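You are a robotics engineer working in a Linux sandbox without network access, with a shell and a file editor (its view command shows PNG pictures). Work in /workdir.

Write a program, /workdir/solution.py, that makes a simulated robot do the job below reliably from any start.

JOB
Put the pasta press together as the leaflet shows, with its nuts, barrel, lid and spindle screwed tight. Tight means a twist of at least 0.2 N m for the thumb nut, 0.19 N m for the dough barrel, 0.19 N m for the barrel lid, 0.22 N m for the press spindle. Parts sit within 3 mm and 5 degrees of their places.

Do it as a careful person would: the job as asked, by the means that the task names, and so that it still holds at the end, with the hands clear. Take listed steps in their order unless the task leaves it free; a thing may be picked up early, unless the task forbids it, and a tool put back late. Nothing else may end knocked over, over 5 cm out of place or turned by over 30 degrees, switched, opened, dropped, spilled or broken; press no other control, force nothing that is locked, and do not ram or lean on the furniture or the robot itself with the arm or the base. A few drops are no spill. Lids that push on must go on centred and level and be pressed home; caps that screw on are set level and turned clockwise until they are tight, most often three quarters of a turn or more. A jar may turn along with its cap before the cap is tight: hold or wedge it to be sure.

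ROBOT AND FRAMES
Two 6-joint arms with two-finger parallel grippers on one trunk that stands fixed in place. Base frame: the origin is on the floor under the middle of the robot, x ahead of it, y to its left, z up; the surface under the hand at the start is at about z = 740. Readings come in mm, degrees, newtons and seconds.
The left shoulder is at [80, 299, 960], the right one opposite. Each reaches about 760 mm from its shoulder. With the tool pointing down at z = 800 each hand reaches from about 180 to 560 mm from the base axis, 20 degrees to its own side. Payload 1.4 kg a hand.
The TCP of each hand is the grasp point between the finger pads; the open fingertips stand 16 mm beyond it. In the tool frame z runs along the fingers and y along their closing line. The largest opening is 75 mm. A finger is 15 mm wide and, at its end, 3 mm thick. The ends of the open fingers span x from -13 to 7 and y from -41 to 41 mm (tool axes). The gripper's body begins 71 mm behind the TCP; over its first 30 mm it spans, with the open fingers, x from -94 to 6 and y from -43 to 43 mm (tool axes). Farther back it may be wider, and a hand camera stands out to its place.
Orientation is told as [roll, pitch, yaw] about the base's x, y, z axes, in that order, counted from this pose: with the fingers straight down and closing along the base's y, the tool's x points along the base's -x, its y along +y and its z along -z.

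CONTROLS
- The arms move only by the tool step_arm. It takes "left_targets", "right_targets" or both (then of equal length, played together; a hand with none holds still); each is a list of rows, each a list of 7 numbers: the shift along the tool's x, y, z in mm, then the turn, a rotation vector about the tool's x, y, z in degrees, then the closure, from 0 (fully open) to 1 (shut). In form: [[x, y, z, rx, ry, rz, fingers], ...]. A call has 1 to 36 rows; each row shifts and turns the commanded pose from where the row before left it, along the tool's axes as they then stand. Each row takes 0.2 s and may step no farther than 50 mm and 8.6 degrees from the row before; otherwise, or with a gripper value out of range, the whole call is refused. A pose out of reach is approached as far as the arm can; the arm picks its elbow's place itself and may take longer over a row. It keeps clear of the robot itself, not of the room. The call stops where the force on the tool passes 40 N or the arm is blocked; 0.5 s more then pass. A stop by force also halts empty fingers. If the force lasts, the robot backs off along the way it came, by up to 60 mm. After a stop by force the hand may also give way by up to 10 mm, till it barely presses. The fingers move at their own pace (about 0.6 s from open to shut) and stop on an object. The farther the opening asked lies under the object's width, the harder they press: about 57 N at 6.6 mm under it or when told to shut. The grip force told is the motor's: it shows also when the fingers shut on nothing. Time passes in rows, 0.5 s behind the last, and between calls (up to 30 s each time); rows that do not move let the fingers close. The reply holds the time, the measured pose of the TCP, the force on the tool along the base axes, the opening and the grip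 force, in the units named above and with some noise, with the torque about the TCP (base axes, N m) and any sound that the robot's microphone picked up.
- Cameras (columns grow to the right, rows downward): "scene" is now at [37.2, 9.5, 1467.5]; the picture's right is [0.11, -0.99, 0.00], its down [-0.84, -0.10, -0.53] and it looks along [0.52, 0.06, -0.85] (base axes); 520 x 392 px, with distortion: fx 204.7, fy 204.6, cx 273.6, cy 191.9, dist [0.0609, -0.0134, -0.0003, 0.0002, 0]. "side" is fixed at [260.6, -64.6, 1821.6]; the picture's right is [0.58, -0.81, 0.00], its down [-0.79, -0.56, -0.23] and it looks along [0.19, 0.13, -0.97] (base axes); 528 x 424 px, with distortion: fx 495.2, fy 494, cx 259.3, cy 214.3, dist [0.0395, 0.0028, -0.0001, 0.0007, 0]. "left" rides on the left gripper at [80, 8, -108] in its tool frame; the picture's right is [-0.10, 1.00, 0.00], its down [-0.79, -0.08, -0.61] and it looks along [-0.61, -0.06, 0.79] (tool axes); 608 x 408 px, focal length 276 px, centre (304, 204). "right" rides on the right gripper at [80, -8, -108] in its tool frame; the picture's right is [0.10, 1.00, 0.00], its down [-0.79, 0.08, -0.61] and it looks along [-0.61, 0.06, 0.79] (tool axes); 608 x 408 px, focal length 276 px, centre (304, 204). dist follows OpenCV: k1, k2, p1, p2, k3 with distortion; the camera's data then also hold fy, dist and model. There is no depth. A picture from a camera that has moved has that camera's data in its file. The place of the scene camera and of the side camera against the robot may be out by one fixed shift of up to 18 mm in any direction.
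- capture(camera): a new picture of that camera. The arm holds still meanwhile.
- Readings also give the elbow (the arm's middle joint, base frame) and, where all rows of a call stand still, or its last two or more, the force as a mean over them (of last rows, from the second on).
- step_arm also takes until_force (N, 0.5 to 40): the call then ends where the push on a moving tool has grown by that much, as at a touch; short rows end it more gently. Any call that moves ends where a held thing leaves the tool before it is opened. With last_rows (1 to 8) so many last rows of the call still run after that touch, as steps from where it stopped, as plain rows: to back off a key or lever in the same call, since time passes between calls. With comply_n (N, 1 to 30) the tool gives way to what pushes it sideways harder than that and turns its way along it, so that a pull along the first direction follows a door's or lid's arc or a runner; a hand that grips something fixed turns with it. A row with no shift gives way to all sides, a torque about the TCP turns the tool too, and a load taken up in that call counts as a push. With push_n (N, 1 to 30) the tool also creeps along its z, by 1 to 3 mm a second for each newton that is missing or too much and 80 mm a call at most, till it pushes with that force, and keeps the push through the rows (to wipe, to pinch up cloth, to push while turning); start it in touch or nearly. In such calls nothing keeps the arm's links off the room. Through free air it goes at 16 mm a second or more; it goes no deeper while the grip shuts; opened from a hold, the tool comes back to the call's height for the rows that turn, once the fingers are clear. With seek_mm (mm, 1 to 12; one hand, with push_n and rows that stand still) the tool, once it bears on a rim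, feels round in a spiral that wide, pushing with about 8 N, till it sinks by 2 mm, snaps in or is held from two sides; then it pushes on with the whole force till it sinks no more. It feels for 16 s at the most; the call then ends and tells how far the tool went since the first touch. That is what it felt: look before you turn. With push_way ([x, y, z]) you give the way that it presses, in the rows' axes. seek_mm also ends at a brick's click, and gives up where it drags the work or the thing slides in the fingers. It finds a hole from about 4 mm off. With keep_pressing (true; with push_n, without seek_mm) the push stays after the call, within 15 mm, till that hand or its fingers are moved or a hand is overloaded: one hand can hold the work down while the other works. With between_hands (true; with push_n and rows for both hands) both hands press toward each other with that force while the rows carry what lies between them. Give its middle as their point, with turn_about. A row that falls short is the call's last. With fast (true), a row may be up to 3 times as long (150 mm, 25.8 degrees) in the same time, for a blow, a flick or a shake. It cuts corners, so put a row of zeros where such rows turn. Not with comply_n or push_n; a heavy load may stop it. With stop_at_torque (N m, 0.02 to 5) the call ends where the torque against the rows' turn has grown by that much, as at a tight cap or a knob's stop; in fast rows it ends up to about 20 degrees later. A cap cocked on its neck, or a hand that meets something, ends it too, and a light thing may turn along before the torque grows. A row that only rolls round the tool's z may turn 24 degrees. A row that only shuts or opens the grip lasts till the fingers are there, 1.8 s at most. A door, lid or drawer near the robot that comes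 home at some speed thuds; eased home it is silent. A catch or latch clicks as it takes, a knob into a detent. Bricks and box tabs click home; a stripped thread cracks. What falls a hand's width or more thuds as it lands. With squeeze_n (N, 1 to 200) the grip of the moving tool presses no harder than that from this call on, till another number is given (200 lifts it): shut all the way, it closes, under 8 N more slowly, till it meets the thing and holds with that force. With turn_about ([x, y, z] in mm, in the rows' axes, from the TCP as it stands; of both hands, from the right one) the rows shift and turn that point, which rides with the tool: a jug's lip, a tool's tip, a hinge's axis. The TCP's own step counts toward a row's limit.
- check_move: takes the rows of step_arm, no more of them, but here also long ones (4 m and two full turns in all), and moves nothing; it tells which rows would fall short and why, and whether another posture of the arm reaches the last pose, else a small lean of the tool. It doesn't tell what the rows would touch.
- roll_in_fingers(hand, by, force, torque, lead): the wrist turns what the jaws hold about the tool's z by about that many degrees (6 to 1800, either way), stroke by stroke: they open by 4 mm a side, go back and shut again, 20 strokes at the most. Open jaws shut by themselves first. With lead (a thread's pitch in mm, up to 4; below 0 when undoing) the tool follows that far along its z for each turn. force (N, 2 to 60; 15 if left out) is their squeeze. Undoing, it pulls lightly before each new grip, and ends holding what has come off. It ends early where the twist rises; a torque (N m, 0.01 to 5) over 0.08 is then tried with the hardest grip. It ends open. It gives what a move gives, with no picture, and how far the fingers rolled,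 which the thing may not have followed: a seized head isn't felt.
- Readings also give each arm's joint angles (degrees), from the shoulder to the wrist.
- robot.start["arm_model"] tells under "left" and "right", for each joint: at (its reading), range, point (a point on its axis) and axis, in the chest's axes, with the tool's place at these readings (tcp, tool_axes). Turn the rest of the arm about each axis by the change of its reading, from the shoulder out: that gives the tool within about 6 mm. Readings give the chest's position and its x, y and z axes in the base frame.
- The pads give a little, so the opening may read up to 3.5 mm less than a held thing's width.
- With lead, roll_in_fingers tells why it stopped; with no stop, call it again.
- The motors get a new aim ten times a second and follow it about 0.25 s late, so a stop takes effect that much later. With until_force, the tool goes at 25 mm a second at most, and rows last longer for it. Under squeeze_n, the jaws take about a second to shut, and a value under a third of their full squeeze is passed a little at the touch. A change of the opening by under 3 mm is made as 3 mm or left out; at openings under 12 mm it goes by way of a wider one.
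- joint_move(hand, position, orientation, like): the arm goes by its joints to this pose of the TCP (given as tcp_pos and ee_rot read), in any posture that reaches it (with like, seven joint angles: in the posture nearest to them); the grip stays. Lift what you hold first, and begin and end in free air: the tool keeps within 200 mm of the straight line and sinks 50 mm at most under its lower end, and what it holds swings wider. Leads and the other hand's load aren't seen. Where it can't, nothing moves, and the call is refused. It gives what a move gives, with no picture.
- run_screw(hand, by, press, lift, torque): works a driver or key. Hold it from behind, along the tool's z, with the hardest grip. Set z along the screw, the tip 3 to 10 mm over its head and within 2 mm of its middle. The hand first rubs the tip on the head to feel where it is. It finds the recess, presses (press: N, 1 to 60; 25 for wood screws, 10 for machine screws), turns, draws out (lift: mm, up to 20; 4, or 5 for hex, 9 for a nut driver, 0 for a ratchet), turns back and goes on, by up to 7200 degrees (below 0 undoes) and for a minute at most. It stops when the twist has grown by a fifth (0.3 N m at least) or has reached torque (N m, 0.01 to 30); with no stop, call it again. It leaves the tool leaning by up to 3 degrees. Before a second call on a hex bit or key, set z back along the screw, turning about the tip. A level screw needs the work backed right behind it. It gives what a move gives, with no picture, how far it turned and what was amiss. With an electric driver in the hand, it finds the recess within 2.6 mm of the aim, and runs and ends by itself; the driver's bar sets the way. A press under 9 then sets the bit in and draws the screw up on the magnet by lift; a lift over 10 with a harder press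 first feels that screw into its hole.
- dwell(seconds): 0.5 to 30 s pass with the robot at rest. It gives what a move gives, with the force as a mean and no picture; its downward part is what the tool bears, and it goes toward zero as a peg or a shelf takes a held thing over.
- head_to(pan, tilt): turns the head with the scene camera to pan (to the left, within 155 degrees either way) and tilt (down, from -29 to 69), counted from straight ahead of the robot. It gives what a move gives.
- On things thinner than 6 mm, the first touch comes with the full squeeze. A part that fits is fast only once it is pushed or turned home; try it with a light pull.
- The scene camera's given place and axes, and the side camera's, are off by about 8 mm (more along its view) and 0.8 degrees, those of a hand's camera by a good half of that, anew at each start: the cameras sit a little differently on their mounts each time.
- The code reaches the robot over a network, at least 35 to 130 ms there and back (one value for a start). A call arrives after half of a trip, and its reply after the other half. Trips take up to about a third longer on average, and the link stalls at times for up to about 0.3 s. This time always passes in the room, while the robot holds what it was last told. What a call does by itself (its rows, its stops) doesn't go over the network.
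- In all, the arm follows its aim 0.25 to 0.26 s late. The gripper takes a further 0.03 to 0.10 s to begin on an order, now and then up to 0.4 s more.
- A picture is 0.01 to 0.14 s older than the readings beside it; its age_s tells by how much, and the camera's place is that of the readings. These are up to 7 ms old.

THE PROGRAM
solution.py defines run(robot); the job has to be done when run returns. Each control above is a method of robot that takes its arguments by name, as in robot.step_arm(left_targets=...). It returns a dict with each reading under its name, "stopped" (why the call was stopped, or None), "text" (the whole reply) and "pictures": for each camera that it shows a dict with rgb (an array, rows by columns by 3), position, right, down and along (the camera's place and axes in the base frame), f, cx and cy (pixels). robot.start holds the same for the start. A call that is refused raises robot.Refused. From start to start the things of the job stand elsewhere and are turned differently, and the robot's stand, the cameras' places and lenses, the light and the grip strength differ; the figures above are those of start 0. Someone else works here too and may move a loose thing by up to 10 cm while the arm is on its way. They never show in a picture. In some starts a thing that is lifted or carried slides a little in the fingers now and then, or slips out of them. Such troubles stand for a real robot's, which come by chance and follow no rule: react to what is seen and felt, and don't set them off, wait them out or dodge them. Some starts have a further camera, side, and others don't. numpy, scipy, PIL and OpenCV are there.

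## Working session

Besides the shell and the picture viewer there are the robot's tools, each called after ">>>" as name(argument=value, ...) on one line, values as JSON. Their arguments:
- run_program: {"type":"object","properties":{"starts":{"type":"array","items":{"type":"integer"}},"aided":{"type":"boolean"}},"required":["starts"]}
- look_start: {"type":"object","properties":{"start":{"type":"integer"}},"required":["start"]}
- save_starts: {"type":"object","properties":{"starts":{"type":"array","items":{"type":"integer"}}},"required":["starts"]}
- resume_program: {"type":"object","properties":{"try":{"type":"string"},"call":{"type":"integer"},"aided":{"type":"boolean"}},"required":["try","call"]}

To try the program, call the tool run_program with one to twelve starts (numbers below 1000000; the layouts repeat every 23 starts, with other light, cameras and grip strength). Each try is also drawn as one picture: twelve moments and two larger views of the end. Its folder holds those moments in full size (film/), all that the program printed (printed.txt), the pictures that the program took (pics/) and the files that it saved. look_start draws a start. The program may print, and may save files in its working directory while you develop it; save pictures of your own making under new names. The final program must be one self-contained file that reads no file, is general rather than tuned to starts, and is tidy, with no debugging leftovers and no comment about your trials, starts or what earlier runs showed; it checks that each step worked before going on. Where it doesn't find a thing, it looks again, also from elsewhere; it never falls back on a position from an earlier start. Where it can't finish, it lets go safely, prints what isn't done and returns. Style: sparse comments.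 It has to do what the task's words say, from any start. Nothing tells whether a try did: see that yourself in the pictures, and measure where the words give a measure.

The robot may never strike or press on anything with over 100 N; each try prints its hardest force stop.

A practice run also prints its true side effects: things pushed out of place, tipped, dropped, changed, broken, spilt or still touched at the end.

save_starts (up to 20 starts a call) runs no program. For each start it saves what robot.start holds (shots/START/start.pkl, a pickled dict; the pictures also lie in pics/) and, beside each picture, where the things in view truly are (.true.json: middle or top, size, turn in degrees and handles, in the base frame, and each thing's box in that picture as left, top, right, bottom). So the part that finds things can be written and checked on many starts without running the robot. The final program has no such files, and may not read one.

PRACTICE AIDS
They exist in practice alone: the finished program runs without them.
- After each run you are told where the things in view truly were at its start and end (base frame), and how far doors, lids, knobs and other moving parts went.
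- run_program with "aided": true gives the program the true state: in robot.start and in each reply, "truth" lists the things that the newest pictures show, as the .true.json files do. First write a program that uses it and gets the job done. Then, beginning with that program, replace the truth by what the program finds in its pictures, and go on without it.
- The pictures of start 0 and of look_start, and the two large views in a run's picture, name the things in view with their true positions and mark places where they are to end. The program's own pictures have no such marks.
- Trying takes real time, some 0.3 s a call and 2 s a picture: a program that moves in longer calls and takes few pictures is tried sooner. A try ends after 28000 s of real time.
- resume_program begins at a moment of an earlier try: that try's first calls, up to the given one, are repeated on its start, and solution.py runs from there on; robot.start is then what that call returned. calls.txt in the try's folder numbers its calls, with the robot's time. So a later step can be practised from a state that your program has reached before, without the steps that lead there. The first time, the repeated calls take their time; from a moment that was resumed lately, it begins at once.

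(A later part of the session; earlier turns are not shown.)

```bash
cd /workdir/dev; cat src/h_job.py; cat harness.py
```

```text
# ---------------------------------------------------------------- the job

ORDER = ["dish"] + ["leg"] * 3 + ["plate"] + ["nut"] * 3 + ["die", "barrel", "piston", "lid", "spindle"]
TIGHT = .65  # N m as read, with up to a third of it lost in the wrist's friction


class Job(Hands):
    def seat(self, kind, rod):
        """The frame of a part that is in its place."""
        world = self.world
        T = world.pose(world.one("base")) @ shift(*(RODS[rod] if kind in ("leg", "nut") else (0, 0)), PARTS[kind].seat)
        under = dict(die="plate", barrel="plate", piston="barrel", lid="barrel", spindle="lid").get(kind)
        if under:
            T[:2, 3] = world.pose(world.one(under))[:2, 3]
        return T

    def within(self, thing, height):
        """Whether a part stands upright in its place, or up to some height over it."""
        T = self.world.pose(thing)
        off = T[:3, 3] - self.seat(thing.kind, thing.rod)[:3, 3]
        return norm(off[:2]) < 2.8 and -3 < off[2] < height + 2.3 and lean(T) < 4.5

    def fix(self, thing, yaw=0, height=0):
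        """Notes that a part is on the press."""
        base = self.world.one("base")
        T = frame(rz(yaw), self.seat(thing.kind, thing.rod)[:3, 3] + height * UP)
        self.world.place(thing, inv(self.world.pose(base)) @ T, [.4, .4, .5, .2, .2, 3 * (thing.shape.period > 0)], base)

    def plan(self, things):
        """The easiest move of one of these like parts to a place that is free."""
        kind, moves = things[0].kind, []
        rods = sorted(set(range(World.COUNTS[kind])) - {t.rod for t in self.world.all(kind) if t.fitted})
        seats = [self.seat(kind, rod) for rod in rods]
        for arm, thing in product(self.arms, things):
            move = plan_move(arm, thing, seats, plan_takes(arm, thing, TILTS[:1] if kind in TURNED_IN else TILTS))
            moves.append(move._replace(cost=move.cost + .3 * (arm is not self.active)))
        move = min(moves, key=lambda m: (m.cost, self.world.pose(m.thing)[0, 3]))
        move.thing.rod = next(rod for rod, seat in zip(rods, seats) if seat is move.target)
        return move

    def over(self, move, height):
        """The tool's frame that has the held part's foot at a height over the mouth of its place."""
        thing, part = move.thing, PARTS[move.thing.kind]
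        return self.carrying(move, raised(self.seat(thing.kind, thing.rod), part.mouth - part.seat + height))

    def foot(self, move):
        """Where the held part's foot is, seen from the mouth of its place."""
        thing, part = move.thing, PARTS[move.thing.kind]
        mouth = self.seat(thing.kind, thing.rod)[:3, 3] + UP * (part.mouth - part.seat)
        return (move.arm.tool() @ self.world.local(thing))[:3, 3] - mouth

    def line_up(self, move, offset):
        arm, thing = move.arm, move.thing
        for count in range(4):
            self.check_hold(arm)
            q = arm.q
            if arm.settle(shift(*offset, 0) @ self.over(move, 0), self.world.local(thing)[:3, 3], across=.9, along=2.5,
                          twist=.7 if thing.kind == "plate" else 12, dip=5) and (count or q is arm.q):
                return

    def enter(self, move):
        """Lowers the held part into the mouth of its place; if it lands on the rim, tries round about."""
        world, arm, thing = self.world, move.arm, move.thing
        base = world.one("base")
        arm.travel(self.over(move, 22))
        world.loosen(base, [.5, .5, 0, 0, 0, .3])
        self.check_hold(arm)
        if base.match is not None and base.match < .4:
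            self.busy = base
            raise Setback("the base is not where it was")
        for offset in [(0, 0), (0, 0), *circle(2, 6)[[0, 3, 1, 4, 2, 5]]]:
            arm.glide(self.over(move, 6), step=8)
            self.line_up(move, offset)
            before = self.foot(move)
            arm.dip(before[2] + 8)
            TRACE("peck", thing.kind, offset, before, self.foot(move), "lean", lean(arm.tool() @ world.local(thing)), arm.aim - arm.q)
            if thing.kind == "dish":
                return
            if thing.kind in TURNED_IN:
                self.stroke(arm, thing, self.over(move, -11), 16)
                self.check_hold(arm)
            elif self.foot(move)[2] > -8:
                arm.dip(12)
            TRACE("then", self.foot(move))
            if self.foot(move)[2] < (-5 if thing.kind in TURNED_IN else -7.5):
                return
            if thing.kind in TURNED_IN:
                arm.glide(raised(arm.tool(), 10))
                arm.travel(self.over(move, 10))
        raise Setback(f"the {thing.kind} does not go in")

    def slide_home(self, move):
        arm, part = move.arm, PARTS[move.thing.kind]
        while (depth := -self.foot(move)[2]) < part.guided - 3:
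            arm.glide(self.over(move, -min(depth + 20, part.guided)), step=7)
            TRACE("slide", self.foot(move), arm.aim - arm.q)
            if -self.foot(move)[2] < depth + 2:
                break
        if part.guided == part.mouth - part.seat:
            arm.dip(np.clip(self.foot(move)[2] + part.guided + 3, 2, 12))
            TRACE("home", self.foot(move), arm.aim - arm.q)

    def insert(self, things):
        """Takes one of these like parts and sets it in its place, or on its thread."""
        move = self.plan(things)
        for _ in range(3):
            if move.cost < (4.5 if move.thing.kind in TURNED_IN else 8):
                break
            self.set_aside(move.thing, [min((1, -1), key=lambda side: reach(side, move.target[:2, 3]))])
            move = self.plan([move.thing])
        arm, thing = move.arm, move.thing
        TRACE("INSERT", thing.kind, thing.rod, move.cost, arm.name, move.take, move.put)
        if move.cost == np.inf:
            raise Setback(f"there is no way to put the {thing.kind} in")
        self.take(move)
        self.enter(move)
        height = THREADS[thing.kind].length if thing.kind in THREADS else 0
        if thing.kind in TURNED_IN:
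            arm.held = None
            self.fix(thing, 0, height - 1)
        else:
            self.slide_home(move)
            self.fix(thing, heading(self.let_go(arm)[:, 0]), height)
            self.withdraw(arm, 40 if height else 65)
        return thing

    def stroke(self, arm, thing, start, step):
        """Grips a part and turns it as far as the wrist goes; tells whether it got tight."""
        axis = self.seat(thing.kind, thing.rod)[:3, 3]
        out = heading(axis - shoulder(arm.side))
        for _ in range(4):
            left = wrap(heading(-arm.tool()[:, 0]) - out) + THREADS[thing.kind].sweep
            start = spun(start, axis, wrap(heading(-start[:, 0]) - heading(-arm.tool()[:, 0])))
            stopped = left > 4 and arm.follow(arm.arc(start, axis, left, step), opening=0 if arm.opening else None,
                                              fast=True, stop_at_torque=.25 + step / 80)
            TRACE("stroke", apply(arm.tool(), PINCH) - axis, arm.q[5], arm.aim - arm.q, arm.moment, arm.gap)
            if left > 4 and not arm.grips():
                raise Setback(f"the fingers missed the {thing.kind}")
            if not stopped:
                break
            if self.tighten(arm, axis):
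                return True
        return False

    @staticmethod
    def tighten(arm, axis):
        """Turns on in small steps; tells whether the twist rose well over what is asked."""
        start = arm.tool()
        for angle in range(3, 36, 2):
            if arm.q[5] > HIGHEST[5] - 8:
                break
            arm.follow([arm.near(spun(start, axis, angle))])
            TRACE("tighten", angle, arm.aim - arm.q, arm.moment, arm.gap)
            if arm.moment[2] > TIGHT:
                return True
            if arm.moment[2] < .27 and angle > 6:
                break
        return False

    def first_grip(self, arm, thing):
        """The grip with which a stroke begins; on the spindle, the fingers lie beside the handle."""
        T = self.world.pose(thing)
        out = heading(T[:3, 3] - shoulder(arm.side))
        aside = wrap(heading(T[:, 0]) - out - 14, 180) + 14 if thing.kind == "spindle" else THREADS[thing.kind].sweep
        return Grip(out + aside, 0, HOLDS[thing.kind][0])

    def come_over(self, thing):
        """Brings the upright fingers round a part that sits on its thread."""
        def room(arm):
            foot = self.world.pose(thing)[:3, 3]
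            grip = Grip(heading(foot - shoulder(arm.side)), 0, HOLDS[thing.kind][0])
            return min(spare(arm.joints(grip_frame(foot, grip))), 6) + (arm is self.active)

        self.sight(self.active, thing, .5)
        arm = max(self.arms, key=room)
        self.come_to(arm, thing, self.first_grip(arm, thing), far=36)

    def screw(self, thing):
        """Turns a part that sits on its thread, stroke by stroke, till it is tight."""
        world, kind, thread, hold = self.world, thing.kind, THREADS[thing.kind], HOLDS[thing.kind][0]
        if self.active.opening:
            self.come_over(thing)
        arm, seat, bias = self.active, self.seat(kind, thing.rod)[:3, 3], np.zeros(3)
        out, advance = heading(seat - shoulder(arm.side)), thread.pitch * thread.sweep / 180

        def height():
            return world.pose(thing)[2, 3] - seat[2]

        def start():
            return grip_frame(seat + height() * UP, self.first_grip(arm, thing))

        for count in range(int(thread.length / advance) + 8):
            if not arm.opening:
                end = shift(*bias) @ start()
                back = wrap(heading(-arm.tool()[:, 0]) - out) - wrap(heading(-end[:, 0]) - out)
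                first = raised(spun(end, seat, -back), thread.lift)
                path = arm.arc(first, seat, back, 16)
                if thread.lift:
                    path = [arm.near(first)] * 2 + path + [path[-1], arm.near(end)]
                arm.follow(path, opening=hold.opening, fast=True)
                bias = np.clip(bias - .6 * (arm.tool() - start())[:3, 3], -6, 6)
                TRACE("back", count, height(), (arm.tool() - start())[:3, 3], arm.q[5])
                if count % 4 == 0:
                    world.loosen(thing, [0, 0, 1.5, 0, 0, 0])
                    self.look(arm, thing)
                    TRACE("   seen", height(), "truth", TRUTH(kind))
                arm.settle(start(), PINCH, across=3.5, along=2.5, twist=8, tilt=2.5, tries=4)
            ahead = heading(world.pose(thing)[:, 0]) - heading(arm.tool()[:, 0])
            tight = self.stroke(arm, thing, start(), 16 if height() > 1.6 else 8)
            self.fix(thing, heading(arm.tool()[:, 0]) + ahead, 0 if tight else max(height() - advance, 0))
            if tight:
                arm.relax()
                arm.grip(hold.opening)
                self.withdraw(arm, 50)
                return
        raise Setback(f"the {kind} does not get tight")

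    def put_in(self, kind):
        """Puts the next part of a kind in its place, from wherever it is, and checks that it sits."""
        world = self.world
        if not any(leg.fitted for leg in world.all("leg")):
            self.bring_base()
        things = [t for t in world.all(kind) if not t.fitted]
        thing = next((t for t in things if t.parent), None)
        if not (thing and self.within(thing, THREADS[kind].length if kind in THREADS else 0)):
            thing = self.insert([thing] if thing else things)
        CHECKPOINT(self, "inserted")
        if kind in THREADS:
            self.screw(thing)
        world.loosen(thing, [.7, .7, 2, 1.5, 1.5, 0])
        self.look(self.active, thing)
        TRACE("CHECK", kind, thing.match, world.local(thing)[:3, 3], lean(world.local(thing)), "truth", TRUTH(kind), TRUTH("base"))
        if not ((seen(thing) or self.inspect(thing)) and self.within(thing, 0)):
            raise Setback(f"the {kind} does not sit right")
        if kind not in ("plate", "dish"):
            self.fix(thing, heading(world.pose(thing)[:, 0]))
        thing.fitted = True
        TRACE("FITTED", kind, thing.match, world.local(thing)[:3, 3], "truth", TRUTH(kind), TRUTH("base"))
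        CHECKPOINT(self, kind)

    def refind(self, thing):
        """A part that was last near its place is first looked for there."""
        if thing.kind in ORDER:
            T = self.world.pose(thing)
            off = T[:3, 3] - self.seat(thing.kind, thing.rod)[:3, 3]
            if norm(off[:2]) < 15:
                length = THREADS[thing.kind].length if thing.kind in THREADS else 0
                self.fix(thing, heading(T[:, 0]), np.clip(off[2], 0, length) if thing.parent else length)
                if self.inspect(thing):
                    return
        super().refind(thing)

    def find_all(self):
        self.survey()
        missing = {t.kind for t in self.world.things if not t.known and t.kind in HOLDS}
        TRACE("FOUND", [(t.kind, self.world.pose(t)[:2, 3].round()) for t in self.world.things if t.known])
        if missing:
            raise Setback("not found: " + ", ".join(sorted(missing)))

    def persist(self, step, *arguments):
        """Does a step; after a setback it frees the hand, finds the part again and tries anew."""
        for attempt in range(7):
            try:
                if attempt:
                    self.free_hand()
                    if self.busy and not self.busy.fitted:
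                        self.refind(self.busy)
                return step(*arguments)
            except Setback as setback:
                print("Setback:", setback)
                TRACE("SETBACK", setback)
        raise Setback("too many setbacks")

    def assemble(self):
        for arm in self.arms:
            arm.sync()
            arm.follow([inverse(arm.side, station(arm.side, *PARK))])
        self.persist(self.find_all)
        CHECKPOINT(self, "surveyed")
        self.persist(self.bring_base)
        for kind in ORDER:
            self.persist(self.put_in, kind)

    def retire(self):
        """Leaves the hands empty and clear."""
        for _ in range(3):
            try:
                if self.active:
                    self.free_hand()
                    self.active.travel(station(self.active.side, *PARK))
                return
            except Setback as setback:
                print("Setback:", setback)


def run(robot):
    job = Job(robot)
    try:
        job.assemble()
    except Setback as setback:
        print("Stopping:", setback)
    finally:
        job.retire()
        left = [t.kind for t in job.world.things if t.kind in ORDER and not t.fitted]
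        print("Not done: " + ", ".join(left) if left else "The pasta press is put together.")


# ================================================================ development harness
import os, pickle, sys, time, traceback
cv2.setNumThreads(1)
np.set_printoptions(precision=2, suppress=True, linewidth=200, legacy="1.25")
_LOG = open("out.txt", "w", buffering=1)
os.makedirs("ov", exist_ok=True)
DEV = dict(n=0, t=0.0, truth=[], rig=None, robot=None)
NAME = {'pasta press base': 'base', 'pasta dish': 'dish', 'three-armed plate': 'plate', 'wooden leg': 'leg', 'pasta die': 'die',
        'dough piston': 'piston', 'dough barrel': 'barrel', 'barrel lid': 'lid', 'press spindle': 'spindle', 'thumb nut': 'nut',
        'spindle holder': 'holder'}


def TRACE(*a):
    a = [round(float(v), 2) if isinstance(v, (float, np.floating)) else v for v in a]
    print(f"{DEV['t']:.0f}s #{DEV['n']}", *a, file=_LOG)


_call = Rig.call


def _traced_call(self, control, **k):
    DEV["rig"] = self
    try:
        r = _call(self, control, **k)
    except Exception as e:
        DEV["n"] += 1
        TRACE("REFUSED", control, e)
        raise
    DEV["n"] += 1
    DEV["t"] = r.get("time", DEV["t"])
    DEV["reply"] = r
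    if DEV["t"] > DEV.get("cap", 1950):
        raise RuntimeError("TIME CAP")
    if r.get("truth"):
        DEV["truth"] = r["truth"]
    if r["stopped"]:
        TRACE("STOPPED", control, r["stopped"])
    for line in r["text"].splitlines():
        if "sound" in line or "microphone" in line or "hear" in line:
            TRACE("SOUND", line)
    if control not in ("step_arm", "capture", "joint_move", "dwell") or "seek_mm" in k:
        TRACE("TEXT", " | ".join(l for l in r["text"].splitlines() if not l.startswith(("left_", "right_", "chest", "head", "time")))[:500])
    return r


Rig.call = _traced_call
_send, SENDS = Arm.send, []


def _logged_send(self, aims, opening=None, **options):
    before, aim = self.q, self.aim
    out = _send(self, aims, opening, **options)
    SENDS.append((sys._getframe(1).f_code.co_name, self.side, DEV["n"], before, aim, np.array(aims), self.q, self.held and self.held.kind, self.force, self.moment))
    return out


Arm.send = _logged_send
_look = Arm.look
os.makedirs("st", exist_ok=True)


def _saved_look(self):
    pic = _look(self)
    if self.world.one("base").known:
        d = _plain(self.rig, ("free",))
        d["world"]["P"] = np.float32(d["world"]["P"])
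        pickle.dump(dict(d, pic=(pic.side, pic.q, pic.lag, pic.gap, pic.f), truth=DEV["truth"],
                         png=cv2.imencode(".png", DEV["reply"]["pictures"][self.name]["rgb"][:300])[1]), open(f"st/{DEV['n']:04d}.pkl", "wb"))
    return pic


Arm.look = _saved_look


def save_overlay(w, pic, name):
    im = cv2.resize(np.uint8(pic.image[:, :, ::-1]), None, fx=2, fy=2, interpolation=cv2.INTER_CUBIC)
    for t, X, u, n in w.outlines(pic, list(w.scene(pic)), w.x):
        for p in u:
            cv2.circle(im, tuple(int(v) for v in (p + .5) * 2), 1, (0, 255, 0) if (t.match or 0) >= .5 else (255, 0, 255), -1)
    cv2.putText(im, name, (5, 22), 0, .8, (0, 0, 255), 2)
    cv2.imwrite(f"ov/{name}.jpg", im)


def SHOW(job, pic):
    w = job.world
    save_overlay(w, pic, f"{DEV['n']:04d}")
    TRACE("look", " ".join(f"{t.kind}{'*' * (t.parent in (1, -1))}:{t.match:.2f}" for t in w.things if t.match is not None))


def TRUTH(kind):
    return " ".join(f"({t['centre'][0]:.0f},{t['centre'][1]:.0f} z{t['foot_top_z'][0] - 740:.0f}-{t['foot_top_z'][1] - 740:.0f} yaw{t['yaw']:.0f} tilt{t['tilt']})"
                    for t in DEV["truth"] if NAME.get(t["name"]) == kind and (kind == "base" or t["foot_top_z"][0] > 741))


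def _plain(job, skip=()):
    w = job.world
    index = {t: i for i, t in enumerate(w.things)}
    ref = lambda v: ("thing", index[v]) if isinstance(v, Thing) else ("arm", job.arms.index(v)) if isinstance(v, Arm) else ("grip", (*v[:2], tuple(v[2]))) if isinstance(v, Grip) else v
    pack = lambda o, skip: {k: ref(v) for k, v in vars(o).items() if k not in skip}
    return dict(n=DEV["n"], t=DEV["t"], world=pack(w, ("things",)), things=[pack(t, ("shape",)) for t in w.things],
                arms=[pack(a, ("rig", "world")) for a in job.arms], job=pack(job, ("robot", "world", "arms", "pictures") + skip))


def CHECKPOINT(job, label):
    pickle.dump(_plain(job), open(f"ck_{DEV['n']:04d}.pkl", "wb"))
    TRACE("CHECKPOINT", label)


def RESTORE(job, path):
    d, w = pickle.load(open(path, "rb")), job.world
    def un(v):
        if not (isinstance(v, tuple) and len(v) == 2 and isinstance(v[0], str)):
            return v
        return Grip(*v[1][:2], Hold(*v[1][2])) if v[0] == "grip" else (w.things if v[0] == "thing" else job.arms)[v[1]]
    for o, state in [(w, d["world"]), (job, d["job"]), *zip(w.things, d["things"]), *zip(job.arms, d["arms"])]:
        vars(o).update({k: un(v) for k, v in state.items()})
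    DEV["n"], DEV["t"] = d["n"], d["t"]
    w.P = np.float64(w.P)


def guarded(body):
    def run(robot):
        DEV["robot"] = robot
        t0 = time.process_time()
        try:
            body(robot)
        except Exception:
            traceback.print_exc(file=_LOG)
            print("CRASH", traceback.format_exc()[-150:])
        pickle.dump(SENDS, open("sends.pkl", "wb"))
        TRACE("END cpu", round(time.process_time() - t0))
    return run
```

```bash
cd /workdir/dev; cat setbacks.py pecks.py hist.py zoom.py lib.py; python setbacks.py 035 | cut -c1-220; ls ../runs | tail -14; ls ../runs/035_start63
```

```text
from lib import *
import re
for d in sorted(glob.glob(f'/workdir/runs/{sys.argv[1]}*')):
    L=open(d+'/out.txt').read().splitlines(); last=None
    for i,l in enumerate(L):
        if 'SETBACK' in l and l.split('SETBACK')[1]!=last:
            last=l.split('SETBACK')[1]; looks=[x for x in L[:i] if ' look ' in x]; n=int(looks[-1].split()[1][1:])
            kind=next((k for k in SHAPES if ' '+k in last),'base'); step=[x for x in L[:i] if re.search('ASIDE|INSERT|HAUL|peck|back ',x)][-1]
            try:
                job,pic=replay(d.split('/')[-1]+'/',n) if 0 else replay(d.split('/')[-1],n)
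                w=job.world; t=job.busy if job.busy and job.busy.kind==kind else w.one(kind); xy=w.pose(t)[:2,3]
                tr=min((truth_of(u)[1] for u in job.truth if NAME.get(u['name'])==kind),key=lambda p:norm(p-xy),default=None)
            except Exception as e: xy=tr=str(e)[:20]
            print(d.split('/')[-1],n,last[:50],'|',' '.join(step.split()[1:5]),'|',[re.findall(kind+r'\*?:(\S+)',x) for x in looks[-3:]],'est',xy,'true',tr)
        elif 'FITTED' in l: last=None
import re,glob,sys,collections,numpy as np
S=collections.defaultdict(list); C=collections.defaultdict(list); H=collections.defaultdict(list)
vec=lambda l:[np.array(x.split(),float) for x in re.findall(r'\[([-\d. e]+)\]',l)]
for d in sorted(glob.glob(f'/workdir/runs/{sys.argv[1]}*')):
    L=open(d+'/out.txt').read().splitlines(); s=d.split('start')[-1]
    for i,l in enumerate(L):
        if ' peck ' in l:
            k=l.split()[3]; v=vec(l); t=next((x for x in L[i+1:i+60] if ' then ' in x or ' peck ' in x or 'SETBACK' in x or 'CHECK' in x),'')
            th=vec(t)[0][2] if ' then ' in t else None
            again='(0, 0)' not in l or any(' peck ' in x for x in L[max(j for j in range(i) if 'INSERT' in L[j]):i])
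            S[k].append(f"{'*'*again}{s}:{v[-2][2]:.1f}/{th if th is None else round(th,1)}")
        if ' CHECK ' in l:
            k=l.split()[3]; v=vec(l)[0]; C[k].append(f"{l.split()[4]}/{v[2]:.1f}/{float(l.split(']')[1].split()[0]):.1f}")
        if l.split()[2:3]==['held'] and l.split()[3]!='None': H[re.findall(r'(\w+)\*:',L[i-1]+' x*:')[0]].append(float(l.split()[3]))
for k in S: print(k,' '.join(S[k]))
print()
for k in C: print(k,' '.join(C[k]))
for k in H: print(k,np.percentile(H[k],[0,5,50]).round(2),end='; ')
"""hist.py run kind : true poses of loose parts over time, when they change"""
from lib import *
last=None
for f in sorted(glob.glob(f'/workdir/runs/{sys.argv[1]}/st/*.pkl')):
    d=pickle.load(open(f,'rb')); cur=sorted((t['centre'],t['yaw'],t['tilt']) for t in d['truth'] if NAME.get(t['name'])==sys.argv[2])
    if cur and cur!=last: print(d['n'],round(d['t']),cur); last=cur
"""zoom.py kind run:n ... : raw and overlaid crops round the nearest thing of that kind"""
from lib import *
kind=sys.argv[1]; ims=[]
for a in sys.argv[2:]:
    run,n=a.split(':'); job,pic=replay(run,int(n)); w=job.world
    if job.busy and job.busy.kind==kind and kind in ("die","spindle"): w.loosen(job.busy,[.7,.7,.7,1,1,3]); w.find_heading(pic,job.busy)
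    w.observe(pic)
    fr={t:A for t,A in w.scene(pic).items() if t.kind==kind}
    t=min(fr,key=lambda t:norm(fr[t][:3,3]-apply(inv(pic.on_tool),[0,0,7])))
    c=pic.pixels(apply(fr[t],[0,0,t.shape.height/2])); r=int(1.5*max(t.shape.radius,t.shape.height/2)*pic.f/fr[t][2,3])+4
    sc=300/(2*r); M=np.array([[sc,0,150-sc*c[0]],[0,sc,150-sc*c[1]]])
    raw=cv2.warpAffine(np.uint8(pic.image[:,:,::-1]),M,(300,300),flags=cv2.INTER_CUBIC); im=raw.copy()
    for _,X,u,nn in w.outlines(pic,[t],w.x):
        e,wt=pic.edge_offsets(u,nn,1)
        for p,ee,ww in zip(u,e,wt): cv2.circle(im,tuple(int(v) for v in M@np.r_[p,1]),2,(0,255,0) if abs(ee)<1 and ww>.6 else (255,255,0) if abs(ee)<1 and ww>0 else (255,0,255),-1)
    cv2.putText(im,f'{a} {t.match or 0:.2f}',(3,14),0,.45,(0,0,255),1)
    ims.append(np.vstack([raw,im]))
grid(ims,min(len(ims),5))
import glob,pickle,sys,time
_src=''.join(open(f).read() for f in sorted(glob.glob('/workdir/dev/src/[a-z]_*.py')))
open('/tmp/whole.py','w').write(_src)
exec(compile(_src,'/tmp/whole.py','exec'))
TR=[]
def TRACE(*a): TR.append(a)
np.set_printoptions(legacy="1.25")
np.set_printoptions(precision=2,suppress=True,linewidth=190)
NAME={'pasta press base':'base','pasta dish':'dish','three-armed plate':'plate','wooden leg':'leg','pasta die':'die','dough piston':'piston','dough barrel':'barrel','barrel lid':'lid','press spindle':'spindle','thumb nut':'nut','spindle holder':'holder'}
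def read_pose(r,h): return frame(Rotation.from_euler('xyz',r[h+'_ee_rot'],degrees=True).as_matrix()@DOWN,r[h+'_tcp_pos'])
def truth_of(t):
    xy=np.array(t['centre'][:2],float)
    if 'plate' in t['name']: xy+=(rz(t['yaw'])@[0,-17.5,0])[:2]
    return NAME.get(t['name']),xy,t['yaw']
def load_old(d):
    log=pickle.load(open(d+'/log.pkl','rb')); pics=[]; truth={}
    for n,k,r in log:
        if 'left_tcp_pos' in r: last=r
        for t in r.get('truth',[]): truth[t['name'],tuple(t['centre'][:2])]=t
        if n=='capture' and k['camera'] in SIDES:
            h=k['camera']; s=SIDES[h]; q=inverse(s,read_pose(last,h)); c=k['cmd'][h]
            pics.append(Picture(r['pictures'][h],s,q,q-inverse(s,frame(c[1],c[0])),last[h+'_finger_gap']))
    return pics,[truth_of(t) for t in truth.values() if t['name'] in NAME]
def overlay(w,pic,sc=2,fingers=True):
    im=cv2.resize(np.uint8(pic.image[:,:,::-1]),None,fx=sc,fy=sc,interpolation=cv2.INTER_CUBIC)
    for t,X,u,n in w.outlines(pic,[None]*fingers+list(w.scene(pic)),w.x):
        for p in u: cv2.circle(im,tuple(int(v) for v in (p+.5)*sc),1 if sc>1.4 else 0,(0,255,0) if t is None or (t.match or 0)>=.5 else (255,0,255),-1)
    return im
def grid(ims,cols,out='/tmp/a.png'):
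    ims=ims+[ims[0]*0]*(-len(ims)%cols); cv2.imwrite(out,np.vstack([np.hstack(ims[i:i+cols]) for i in range(0,len(ims),cols)]))
import json
def layout(s):
    T={}
    for f in glob.glob(f'/workdir/shots/{s}/pics/*.true.json'):
        d=json.load(open(f)); d=d if isinstance(d,list) else d.get('things',d)
        for t in d: T[t['name'],tuple(t['centre'][:2])]=t
    return list(T.values())
def world_of(s):
    w=World()
    for t in layout(s):
        if t['name'] in NAME:
            k,xy,yaw=truth_of(t); th=[u for u in w.all(k) if not u.known]
            if th: w.stand(th[0],xy,yaw,1)
    return w
class FakeRobot: pass
def restore(path):
    d=pickle.load(open(path,'rb')); job=Job.__new__(Job); job.world=w=World(); job.arms=[Arm(job,n) for n in SIDES]
    def un(v):
        if not (isinstance(v, tuple) and len(v) == 2 and isinstance(v[0], str)):
            return v
        return Grip(*v[1][:2], Hold(*v[1][2])) if v[0] == "grip" else (w.things if v[0] == "thing" else job.arms)[v[1]]
    for o,state in [(w,d["world"]),(job,d["job"]),*zip(w.things,d["things"]),*zip(job.arms,d["arms"])]: vars(o).update({k:un(v) for k,v in state.items()})
    w.P=np.float64(w.P); return job,d
def replay(run,n):
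    """the job as it stood before picture n was used, and that picture"""
    run=f'/workdir/runs/{run}'; job,d=restore(f'{run}/st/{n:04d}.pkl'); side,q,lag,gap,f=d['pic']
    pic=Picture(dict(rgb=cv2.imdecode(d['png'],1),f=f,cx=304,cy=204),side,q,lag,gap); job.truth=d['truth']
    return job,pic
def SHOW(*a): pass
def CHECKPOINT(*a): pass
035_start47 456  the barrel is not where it was | #452 ASIDE barrel 1.0 | [['0.84'], ['0.86'], ['0.14']] est [614.28 -53.42] true [681. -44.]
035_start47 725  the spindle does not sit right | #704 back 12 0.0 | [['0.82'], ['0.89'], ['0.86']] est [282.99 -29.97] true [280. -33.]
034_start7
034_start8
035_start47
035_start50
035_start52
035_start54
035_start55
035_start57
035_start59
035_start60
035_start62
035_start63
035_start64
035_start66
calls.txt
ck_0047.pkl
ck_0066.pkl
ck_0085.pkl
ck_0116.pkl
ck_0140.pkl
ck_0169.pkl
ck_0170.pkl
ck_0199.pkl
ck_0200.pkl
ck_0232.pkl
ck_0233.pkl
ck_0262.pkl
ck_0263.pkl
ck_0296.pkl
ck_0297.pkl
ck_0319.pkl
ck_0350.pkl
ck_0371.pkl
ck_0406.pkl
ck_0455.pkl
ck_0485.pkl
ck_0514.pkl
ck_0515.pkl
ck_0563.pkl
ck_0587.pkl
ck_0618.pkl
ck_0619.pkl
ck_0699.pkl
ck_0716.pkl
film
film.png
out.txt
ov
pics
printed.txt
sends.pkl
solution.py
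stTraceback (most recent call last):
  File "/workdir/dev/setbacks.py", line 7, in <module>
    last=l.split('SETBACK')[1]; looks=[x for x in L[:i] if ' look ' in x]; n=int(looks[-1].split()[1][1:])
                                                                                 ~~~~~^^^^
IndexError: list index out of range
```

```bash
cd /workdir/dev; cat fake.py; cat build.py
```

```text
"""fake.py layout [fault rate] : runs /workdir/solution.py (any build) on an ideal robot with stubbed sight"""
import runpy,os,sys,shutil,random
sys.path.insert(0,'/workdir/dev'); import lib, numpy as np, cv2
L=int(sys.argv[1]); RATE=float(sys.argv[2]) if len(sys.argv)>2 else 0; random.seed(L)
shutil.rmtree(f'/tmp/fake{L}',ignore_errors=True); os.makedirs(f'/tmp/fake{L}'); os.chdir(f'/tmp/fake{L}')
M=runpy.run_path('/workdir/solution.py'); G=M['turn'].__globals__; globals().update({k:v for k,v in G.items() if not k.startswith('__')})
rgb=cv2.imread('/workdir/shots/0/pics/000_left.png')[:,:,::-1].copy(); JOB=[]
init=Job.__init__
def _init(self,r): JOB.append(self); init(self,r)
Job.__init__=_init
class Robot:
    class Refused(Exception): pass
    def __init__(s):
        s.cmd={h:station(v,*PARK) for h,v in SIDES.items()}; s.q={h:inverse(v,s.cmd[h]) for h,v in SIDES.items()}; s.gap=dict(left=75,right=75); s.t=0; s.tw=0; s.n=0; s.turning=0; s.start=s.reply()
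    def reply(s,stopped=None,**k):
        r=dict(time=s.t,stopped=stopped,text='',pictures={},**k)
        for h,v in SIDES.items():
            T=forward(v,s.q[h]); r[h+'_tcp_pos']=T[:3,3].tolist(); r[h+'_ee_rot']=Rotation.from_matrix(T[:3,:3]@DOWN).as_euler('xyz',degrees=True).tolist()
            q=s.q[h]; r[h+'_joint angles']=[-v*q[0],q[1],0,q[2],q[3],90-v*q[4],-v*q[5]]
            r.update({h+'_finger_gap':s.gap[h],h+'_gripper_force':0,h+'_force':[0,0,0],h+'_moment':[0,0,s.tw]})
        return r
    def go(s,h,pulse=False):
        q=inverse(SIDES[h],s.cmd[h])
        if q is None: return
        lag=(Arm.TRAIL+Arm.drag(q))*(1.25 if pulse else 1); d=q+[0,.3+.4*s.turning,.15,0,0,0]-s.q[h]; s.q[h]=s.q[h]+np.sign(d)*np.maximum(abs(d)-lag,0)*(.6 if pulse else 1)
    def step_arm(s,left_targets=None,right_targets=None,fast=False,stop_at_torque=None,**o):
        h,rows=('left',left_targets) if left_targets else ('right',right_targets); assert 0<len(rows)<=36; arm=JOB[0].arms[h=='right']
        s.n+=bool(stop_at_torque); s.turning=bool(stop_at_torque)
        for i,r in enumerate(rows):
            assert norm(r[:3])<=50*(1+2*fast) and norm(r[3:6])<=8.6*(1+2*fast) and 0<=r[6]<=1,r
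            s.cmd[h]=s.cmd[h]@nudge(np.array(r[:6])); s.go(h,sys._getframe(3+('TRACE' in G)*2).f_code.co_name=='pulse'); s.t+=.2
            s.gap[h]=75*(1-r[6]) if r[6]<1 else (arm.taken_by.hold.width-.5 if s.gap[h]>0 and random.random()>RATE/30 else 0)
            if r[6]<1: s.tw=0
            if stop_at_torque and s.n%5==0 and i>len(rows)/2: s.tw=1; return s.reply('torque')
        s.t+=.5; return s.reply()
    def joint_move(s,hand,position,orientation):
        s.cmd[hand]=frame(Rotation.from_euler('xyz',orientation,degrees=True).as_matrix()@DOWN,position); s.go(hand); return s.reply()
    def capture(s,camera): return dict(stopped=None,text='',pictures={camera:dict(rgb=rgb,f=276.,cx=304,cy=204)})
    def dwell(s,seconds): return s.reply()
def observe(w,pic):
    pic.prepare(*w.cameras(pic,w.x))
    for t in w.things: t.match=.2 if t is JOB[0].busy and random.random()<RATE else .9
World.observe=observe; World.find_heading=lambda *a:None
def calibrate(w,pics):
    src=lib.world_of(L)
    for pic in pics: w.observe(pic)
    for t,u in zip(w.things,src.things):
        if u.known: w.place(t,src.pose(u),np.zeros(6))
def free_table(w,pics):
    free=np.ones(MAP_SIZE,np.uint8); cells=map_cells(); free[cells[...,0]<165]=0; free[cells[...,0]>760]=0
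    return CELL*cv2.distanceTransform(np.pad(free,1),cv2.DIST_L2,5)[1:-1,1:-1]
def locate(w,pics,*a,**k):
    for t in w.things:
        if not t.known and t.kind!='holder' and random.random()<.8:
            T=w.pose(t); w.stand(t,SITE[-1]+np.random.normal(size=2)*8 if t.kind=='base' and SITE and norm(SITE[-1]-T[:2,3])<90 else T[:2,3] if not t.parent else (400,250),heading(T[:,0]),1)
def verdict(w,scenes,shape,xy,yaw,slack): return -norm(xy-w.pose(w.one('base'))[:2,3]),xy,yaw
SITE=[]; _ps=plan_site
def plan_site(*a): SITE.append(_ps(*a)); return SITE[-1]
G.update(plan_site=plan_site,calibrate=calibrate,free_table=free_table,locate=locate,verdict=verdict)
r=Robot(); M['run'](r); print('sim time',round(r.t))
"""build.py final | dev [experiment.py] : writes /workdir/solution.py"""
import glob,sys,re
src=''.join(open(f).read() for f in sorted(glob.glob('/workdir/dev/src/[a-z]_*.py')))
if sys.argv[1]=='final':
    src=''.join(l for l in src.splitlines(True) if not re.match(r'\s*(TRACE|SHOW|CHECKPOINT)\(',l))
    assert not re.search('TRACE|SHOW|CHECKPOINT|TRUTH',src)
else:
    src+=open('/workdir/dev/harness.py').read()
    if len(sys.argv)>2: src+='\n\n'+open(sys.argv[2]).read()
    src+='\n\nrun = guarded(run)\n'
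compile(src,'solution.py','exec')
open('/workdir/solution.py','w').write(src)
```

```bash
cd /workdir/runs; for s in 47 50 52 54 55 57 59 60 62 63 64 66; do echo "=== $s"; grep -E "SETBACK|STOPPED.*left the|SOUND|FITTED|TIME CAP|END cpu" 035_start$s/out.txt | grep -v FITTED | cut -c1-170; done
```

```text
=== 47
900s #456 SETBACK the barrel is not where it was
1388s #725 SETBACK the spindle does not sit right
1413s #746 SETBACK the spindle does not sit right
1461s #773 END cpu 96
=== 50
70s #47 SETBACK not found: dish
194s #105 STOPPED step_arm stopped in row 4 (right hand): the held thing left the tool; the commanded pose is now the measured one
195s #106 SETBACK the right arm was stopped: stopped in row 4 (right hand): the held thing left the tool; the commanded pose is now the measured one
1296s #755 STOPPED step_arm stopped in row 4 (left hand): the held thing left the tool; the commanded pose is now the measured one
1297s #756 SETBACK the left arm was stopped: stopped in row 4 (left hand): the held thing left the tool; the commanded pose is now the measured one
1700s #988 END cpu 113
=== 52
106s #49 SETBACK the nut is not where it was
437s #304 STOPPED step_arm stopped in row 26 (right hand): the held thing left the tool; the commanded pose is now the measured one
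438s #305 SETBACK the right arm was stopped: stopped in row 26 (right hand): the held thing left the tool; the commanded pose is now the measured one
690s #476 SETBACK the nut does not go in
944s #646 SETBACK the nut does not go in
1309s #932 SETBACK the nut does not go in
1681s #1171 STOPPED step_arm stopped in row 11 (right hand): the held thing left the tool; the commanded pose is now the measured one
1681s #1171 SOUND heard: thud
1682s #1172 SETBACK the right arm was stopped: stopped in row 11 (right hand): the held thing left the tool; the commanded pose is now the measured one
1698s #1182 SETBACK the nut is not where it was
1895s #1270 SETBACK the fingers missed the nut
    raise RuntimeError("TIME CAP")
RuntimeError: TIME CAP
    raise RuntimeError("TIME CAP")
RuntimeError: TIME CAP
1955s #1292 END cpu 142
=== 54
1224s #686 SETBACK no posture comes near the goal
1225s #687 SETBACK no posture comes near the goal
1226s #688 SETBACK no posture comes near the goal
1226s #689 SETBACK no posture comes near the goal
1227s #690 SETBACK no posture comes near the goal
1228s #691 SETBACK no posture comes near the goal
1229s #692 SETBACK no posture comes near the goal
1231s #695 END cpu 92
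=== 55
313s #187 SETBACK the dish is not where it was
330s #196 SETBACK the dish is not where it was
1495s #813 END cpu 104
=== 57
1503s #933 SETBACK the barrel does not go in
1567s #975 SETBACK the base is not where it was
    raise RuntimeError("TIME CAP")
RuntimeError: TIME CAP
    raise RuntimeError("TIME CAP")
RuntimeError: TIME CAP
1954s #1208 END cpu 147
=== 59
806s #458 STOPPED step_arm stopped in row 5 (right hand): the held thing left the tool; the commanded pose is now the measured one
806s #459 SETBACK the right arm was stopped: stopped in row 5 (right hand): the held thing left the tool; the commanded pose is now the measured one
1129s #644 SETBACK the fingers missed the barrel
1270s #708 SETBACK the barrel was not found
1419s #773 SETBACK the barrel was not found
1565s #838 SETBACK the barrel was not found
1713s #903 SETBACK the barrel was not found
1863s #968 SETBACK the barrel was not found
    raise RuntimeError("TIME CAP")
RuntimeError: TIME CAP
    raise RuntimeError("TIME CAP")
RuntimeError: TIME CAP
1954s #1003 END cpu 214
=== 60
1404s #734 END cpu 94
=== 62
424s #271 SETBACK the plate is not where it was
980s #507 SETBACK the barrel is not where it was
1016s #522 SETBACK the barrel is not where it was
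1052s #537 SETBACK the barrel is not where it was
1088s #552 SETBACK the barrel is not where it was
1124s #567 SETBACK the barrel is not where it was
1661s #869 END cpu 106
=== 63
1211s #658 STOPPED step_arm stopped in row 5 (right hand): the held thing left the tool; the commanded pose is now the measured one
1212s #659 SETBACK the right arm was stopped: stopped in row 5 (right hand): the held thing left the tool; the commanded pose is now the measured one
1346s #725 SETBACK the spindle is not where it was
1456s #782 SETBACK the spindle was not found
1567s #837 SETBACK the spindle was not found
1678s #892 SETBACK the spindle was not found
1788s #947 SETBACK the spindle was not found
1900s #1002 SETBACK the spindle was not found
    raise RuntimeError("TIME CAP")
RuntimeError: TIME CAP
    raise RuntimeError("TIME CAP")
RuntimeError: TIME CAP
1952s #1023 END cpu 158
=== 64
1105s #632 STOPPED step_arm stopped in row 4 (left hand): the held thing left the tool; the commanded pose is now the measured one
1106s #633 SETBACK the left arm was stopped: stopped in row 4 (left hand): the held thing left the tool; the commanded pose is now the measured one
1256s #732 SETBACK the spindle is not where it was
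1502s #862 END cpu 85
=== 66
109s #51 SETBACK the barrel is not where it was
1421s #775 END cpu 91
```

```bash
cd /workdir/runs; grep -nE "#(6[4-9][0-9]|7[0-2][0-9]) " 035_start63/out.txt | grep -v settle | cut -c1-260; cd ../dev; python hist.py 035_start63 spindle; python hist.py 035_start63 lid; cat ../runs/035_start63/printed.txt | tail -30
```

```text
689:1180s #640 look base:0.87 dish:0.90 leg:0.92 leg:0.89 plate:0.87 nut:0.90 lid:0.84
690:1180s #640 INSERT lid 0 1.76 right Grip(yaw=-35.16085265865564, tilt=0, hold=Hold(pinch=13, width=58, opening=75, wall=0, short=0)) Grip(yaw=120.62382939329613, tilt=0, hold=Hold(pinch=13, width=58, opening=75, wall=0, short=0))
691:1196s #645 look base:0.88 dish:0.89 leg:0.96 plate:0.78 nut:0.74 lid:0.86
692:1198s #647 look base:0.93 dish:0.91 leg:0.96 lid:0.84
696:1202s #650 look base:0.80 dish:0.80 leg:1.00 lid:0.79
702:1206s #654 take lid pinch at [-0.58  0.03  7.72] lean [-0.35 -0.06  0.31]
703:1208s #655 gap 56.5 51.8
704:1210s #657 look base:0.88 dish:0.95 leg:0.95 lid*:0.86
705:1210s #657 held 0.86 [-1.34  0.14 20.13] [-0.31  1.15 -0.01] 56.5 truth (312,159 z33-55 yaw44 tilt0)
706:1211s #658 STOPPED step_arm stopped in row 5 (right hand): the held thing left the tool; the commanded pose is now the measured one
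707:1211s #658 send stopped [] [3.5 6.6 2. ] [-0.09  0.07 -0.01]
708:1212s #659 SETBACK the right arm was stopped: stopped in row 5 (right hand): the held thing left the tool; the commanded pose is now the measured one
709:1232s #667 look base:0.98 dish:0.91 leg:1.00 leg:0.83
710:1241s #670 look base:0.81 dish:0.82 leg:0.83 leg:0.90 plate:0.76 nut:0.92 nut:0.86 nut:0.98 barrel:0.92 piston:0.90
711:1241s #670 picked out [('lid', array([298.28, 134.4 ]))]
712:1241s #670 INSERT lid 0 1.44 right Grip(yaw=13.25428067189754, tilt=0, hold=Hold(pinch=13, width=58, opening=75, wall=0, short=0)) Grip(yaw=120.66522085011063, tilt=0, hold=Hold(pinch=13, width=58, opening=75, wall=0, short=0))
713:1258s #675 look base:0.82 dish:0.89 leg:0.88 plate:0.65 nut:0.85 lid:0.94
714:1260s #677 look base:0.95 dish:0.92 leg:0.90 plate:0.67 nut:0.89 lid:0.92
720:1266s #683 look base:0.93 leg:0.88 lid:0.87
725:1269s #686 take lid pinch at [-0.4   0.18  7.76] lean [ 0.02 -0.05  0.18]
726:1271s #687 gap 56.8 52.0
727:1272s #689 look base:0.93 dish:0.89 leg:0.91 plate:0.59 nut:0.91 lid*:0.91
728:1272s #689 held 0.91 [-0.92  0.19 20.69] [-0.38  0.77 -0.  ] 56.8 truth (294,132 z34-57 yaw44 tilt1)
729:1279s #691 look base:0.88 dish:0.88 leg:0.75 plate:0.79 nut:0.83 nut:0.91 barrel:0.91 lid*:0.86
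730:1279s #691 held 0.86 [-0.75  0.26 20.47] [-0.27  0.36  0.13] 56.5 truth (289,-32 z178-201 yaw152 tilt1)
731:1281s #693 look base:0.92 dish:0.85 leg:0.62 plate:0.83 nut:0.83 nut:0.90 barrel:0.91 lid*:0.85
732:1281s #693 held 0.85 [-0.88  0.26 20.61] [-0.09  0.37  0.13] 56.5 truth (292,-33 z166-189 yaw152 tilt1)
736:1283s #696 look base:0.89 dish:0.88 leg:0.71 plate:0.81 nut:0.86 nut:0.91 barrel:0.92 lid*:0.85
737:1283s #696 held 0.85 [-0.95  0.27 20.7 ] [-0.04  0.25  0.13] 56.5 truth (292,-34 z164-187 yaw151 tilt1)
739:1285s #697 peck lid (0, 0) [-0.19  0.76  4.38] [-1.36 -0.22 -4.44] lean 0.92 [-0.06  1.32 -0.48  0.13  0.16  0.01]
740:1291s #698 stroke [-0.06  1.01 17.12] 97.67 [-0.36 -0.95  0.96 -1.61  0.52  1.5 ] [-0.23 -0.08  0.13] 56.5
741:1291s #699 look base:0.90 dish:0.78 leg:0.69 leg:0.81 plate:0.88 nut:0.85 nut:0.88 barrel:0.90 lid*:0.79
742:1291s #699 held 0.79 [-0.79  0.16 20.91] [0.18 0.52 0.06] 56.5 truth (292,-35 z152-174 yaw-22 tilt0)
743:1291s #699 then [ 0.63  0.12 -7.82]
744:1291s #699 CHECKPOINT inserted
745:1295s #700 back 0 4.0 [ 0.74 -2.19 -0.16] -94.87
746:1295s #701 look base:0.90 dish:0.89 leg:0.87 leg:0.83 plate:0.88 nut:0.78 nut:0.70 nut:0.79 barrel:0.94 lid:0.76
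747:1295s #701    seen 2.99 truth (292,-35 z152-174 yaw-22 tilt0)
749:1301s #702 stroke [-0.37  1.54 15.56] 96.4 [-0.21 -1.27  0.55 -0.48 -0.5   2.63] [ 0.22 -0.54  0.1 ] 57.0
750:1305s #703 back 1 1.84 [ 0.4  -2.31 -1.24] -94.71
752:1310s #704 stroke [-0.56  1.62 13.5 ] 96.76 [-0.28 -1.52  0.7  -0.67 -0.59  2.28] [-0.01 -0.3   0.13] 57.0
753:1315s #705 back 2 0.68 [ 0.18 -0.21 -0.56] -94.31
755:1321s #706 STOPPED step_arm stopped in row 22 (right hand): the torque grew by the amount asked; the commanded pose is now the measured one
756:1321s #706 send stopped [] [-4.1 -1.7  0. ] [-0.42  0.06 -0.47]
757:1322s #707 stroke [-0.04  0.5  13.13] 34.01 [ 0.03  0.01  0.03  0.05 -0.05  0.03] [-0.35  0.02  0.03] 57.0
758:1323s #708 tighten 3 [-0.33 -1.29  0.62 -0.86  0.62  2.57] [-0.33  0.1   0.44] 57.0
759:1324s #709 tighten 5 [-0.55  0.99 -0.11  1.49 -1.12  4.12] [-0.03 -0.14  0.65] 57.0
760:1325s #710 tighten 7 [-0.46 -1.69  1.27  0.16 -0.49  3.33] [0.   0.12 0.42] 56.8
761:1326s #711 tighten 9 [-0.42 -1.63  1.16  1.62 -1.48  3.77] [-0.2   0.15  0.57] 56.5
762:1327s #712 tighten 11 [-0.58 -1.71  1.32  1.63 -1.55  5.12] [-0.27  0.07  0.87] 56.2
763:1331s #716 look base:0.88 dish:0.90 leg:0.90 plate:0.87 nut:0.94 nut:0.92 nut:0.88 barrel:0.89 lid:0.86 spindle:0.71 holder:0.87
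764:1331s #716 CHECK lid 0.86 [  0.     0.09 148.62] 1.18 truth (292,-35 z149-171 yaw151 tilt0) (292,-35 z0-95 yaw-122 tilt0)
765:1331s #716 FITTED lid 0.86 [  0.07   0.07 149.  ] truth (292,-35 z149-171 yaw151 tilt0) (292,-35 z0-95 yaw-122 tilt0)
766:1331s #716 CHECKPOINT lid
767:1331s #716 INSERT spindle 0 2.61 right Grip(yaw=56.3217628423058, tilt=38, hold=Hold(pinch=48, width=26, opening=48, wall=0, short=0)) Grip(yaw=48.57151320234749, tilt=38, hold=Hold(pinch=48, width=26, opening=48, wall=0, short=0))
768:1339s #718 look spindle:0.55 holder:0.87
769:1341s #720 look spindle:0.66 holder:0.72
775:1346s #725 look spindle:0.10 holder:0.67
776:1346s #725 SETBACK the spindle is not where it was
49 109 [([628.0, -339.0, 767.0], 92.0, 0)]
725 1346 [([732.0, -364.0, 753.0], 80.0, 90)]
49 109 [([497.0, 297.0, 751.0], 73.0, 0)]
632 1170 [([497.0, 297.0, 786.0], 73.0, 0)]
634 1173 [([315.0, 156.0, 777.0], 44.0, 0)]
640 1180 [([311.0, 157.0, 751.0], 44.0, 0)]
657 1210 [([312.0, 159.0, 784.0], 44.0, 0)]
667 1232 [([293.0, 130.0, 751.0], 44.0, 0)]
689 1272 [([294.0, 132.0, 785.0], 44.0, 1)]
691 1279 [([289.0, -32.0, 930.0], 152.0, 1)]
693 1281 [([292.0, -33.0, 917.0], 152.0, 1)]
696 1283 [([292.0, -34.0, 915.0], 151.0, 1)]
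699 1291 [([292.0, -35.0, 903.0], -22.0, 0)]
716 1331 [([292.0, -35.0, 900.0], 151.0, 0)]
Setback: the right arm was stopped: stopped in row 5 (right hand): the held thing left the tool; the commanded pose is now the measured one
Setback: the spindle is not where it was
Setback: the spindle was not found
Setback: the spindle was not found
Setback: the spindle was not found
Setback: the spindle was not found
Setback: the spindle was not found
CRASH ^^^^^^^^^^^^^^^^^^^^^^^^^^^^^^^^^^^^^^^^^^
  File "solution.py", line 1933, in _traced_call
    raise RuntimeError("TIME CAP")
RuntimeError: TIME CAP
```

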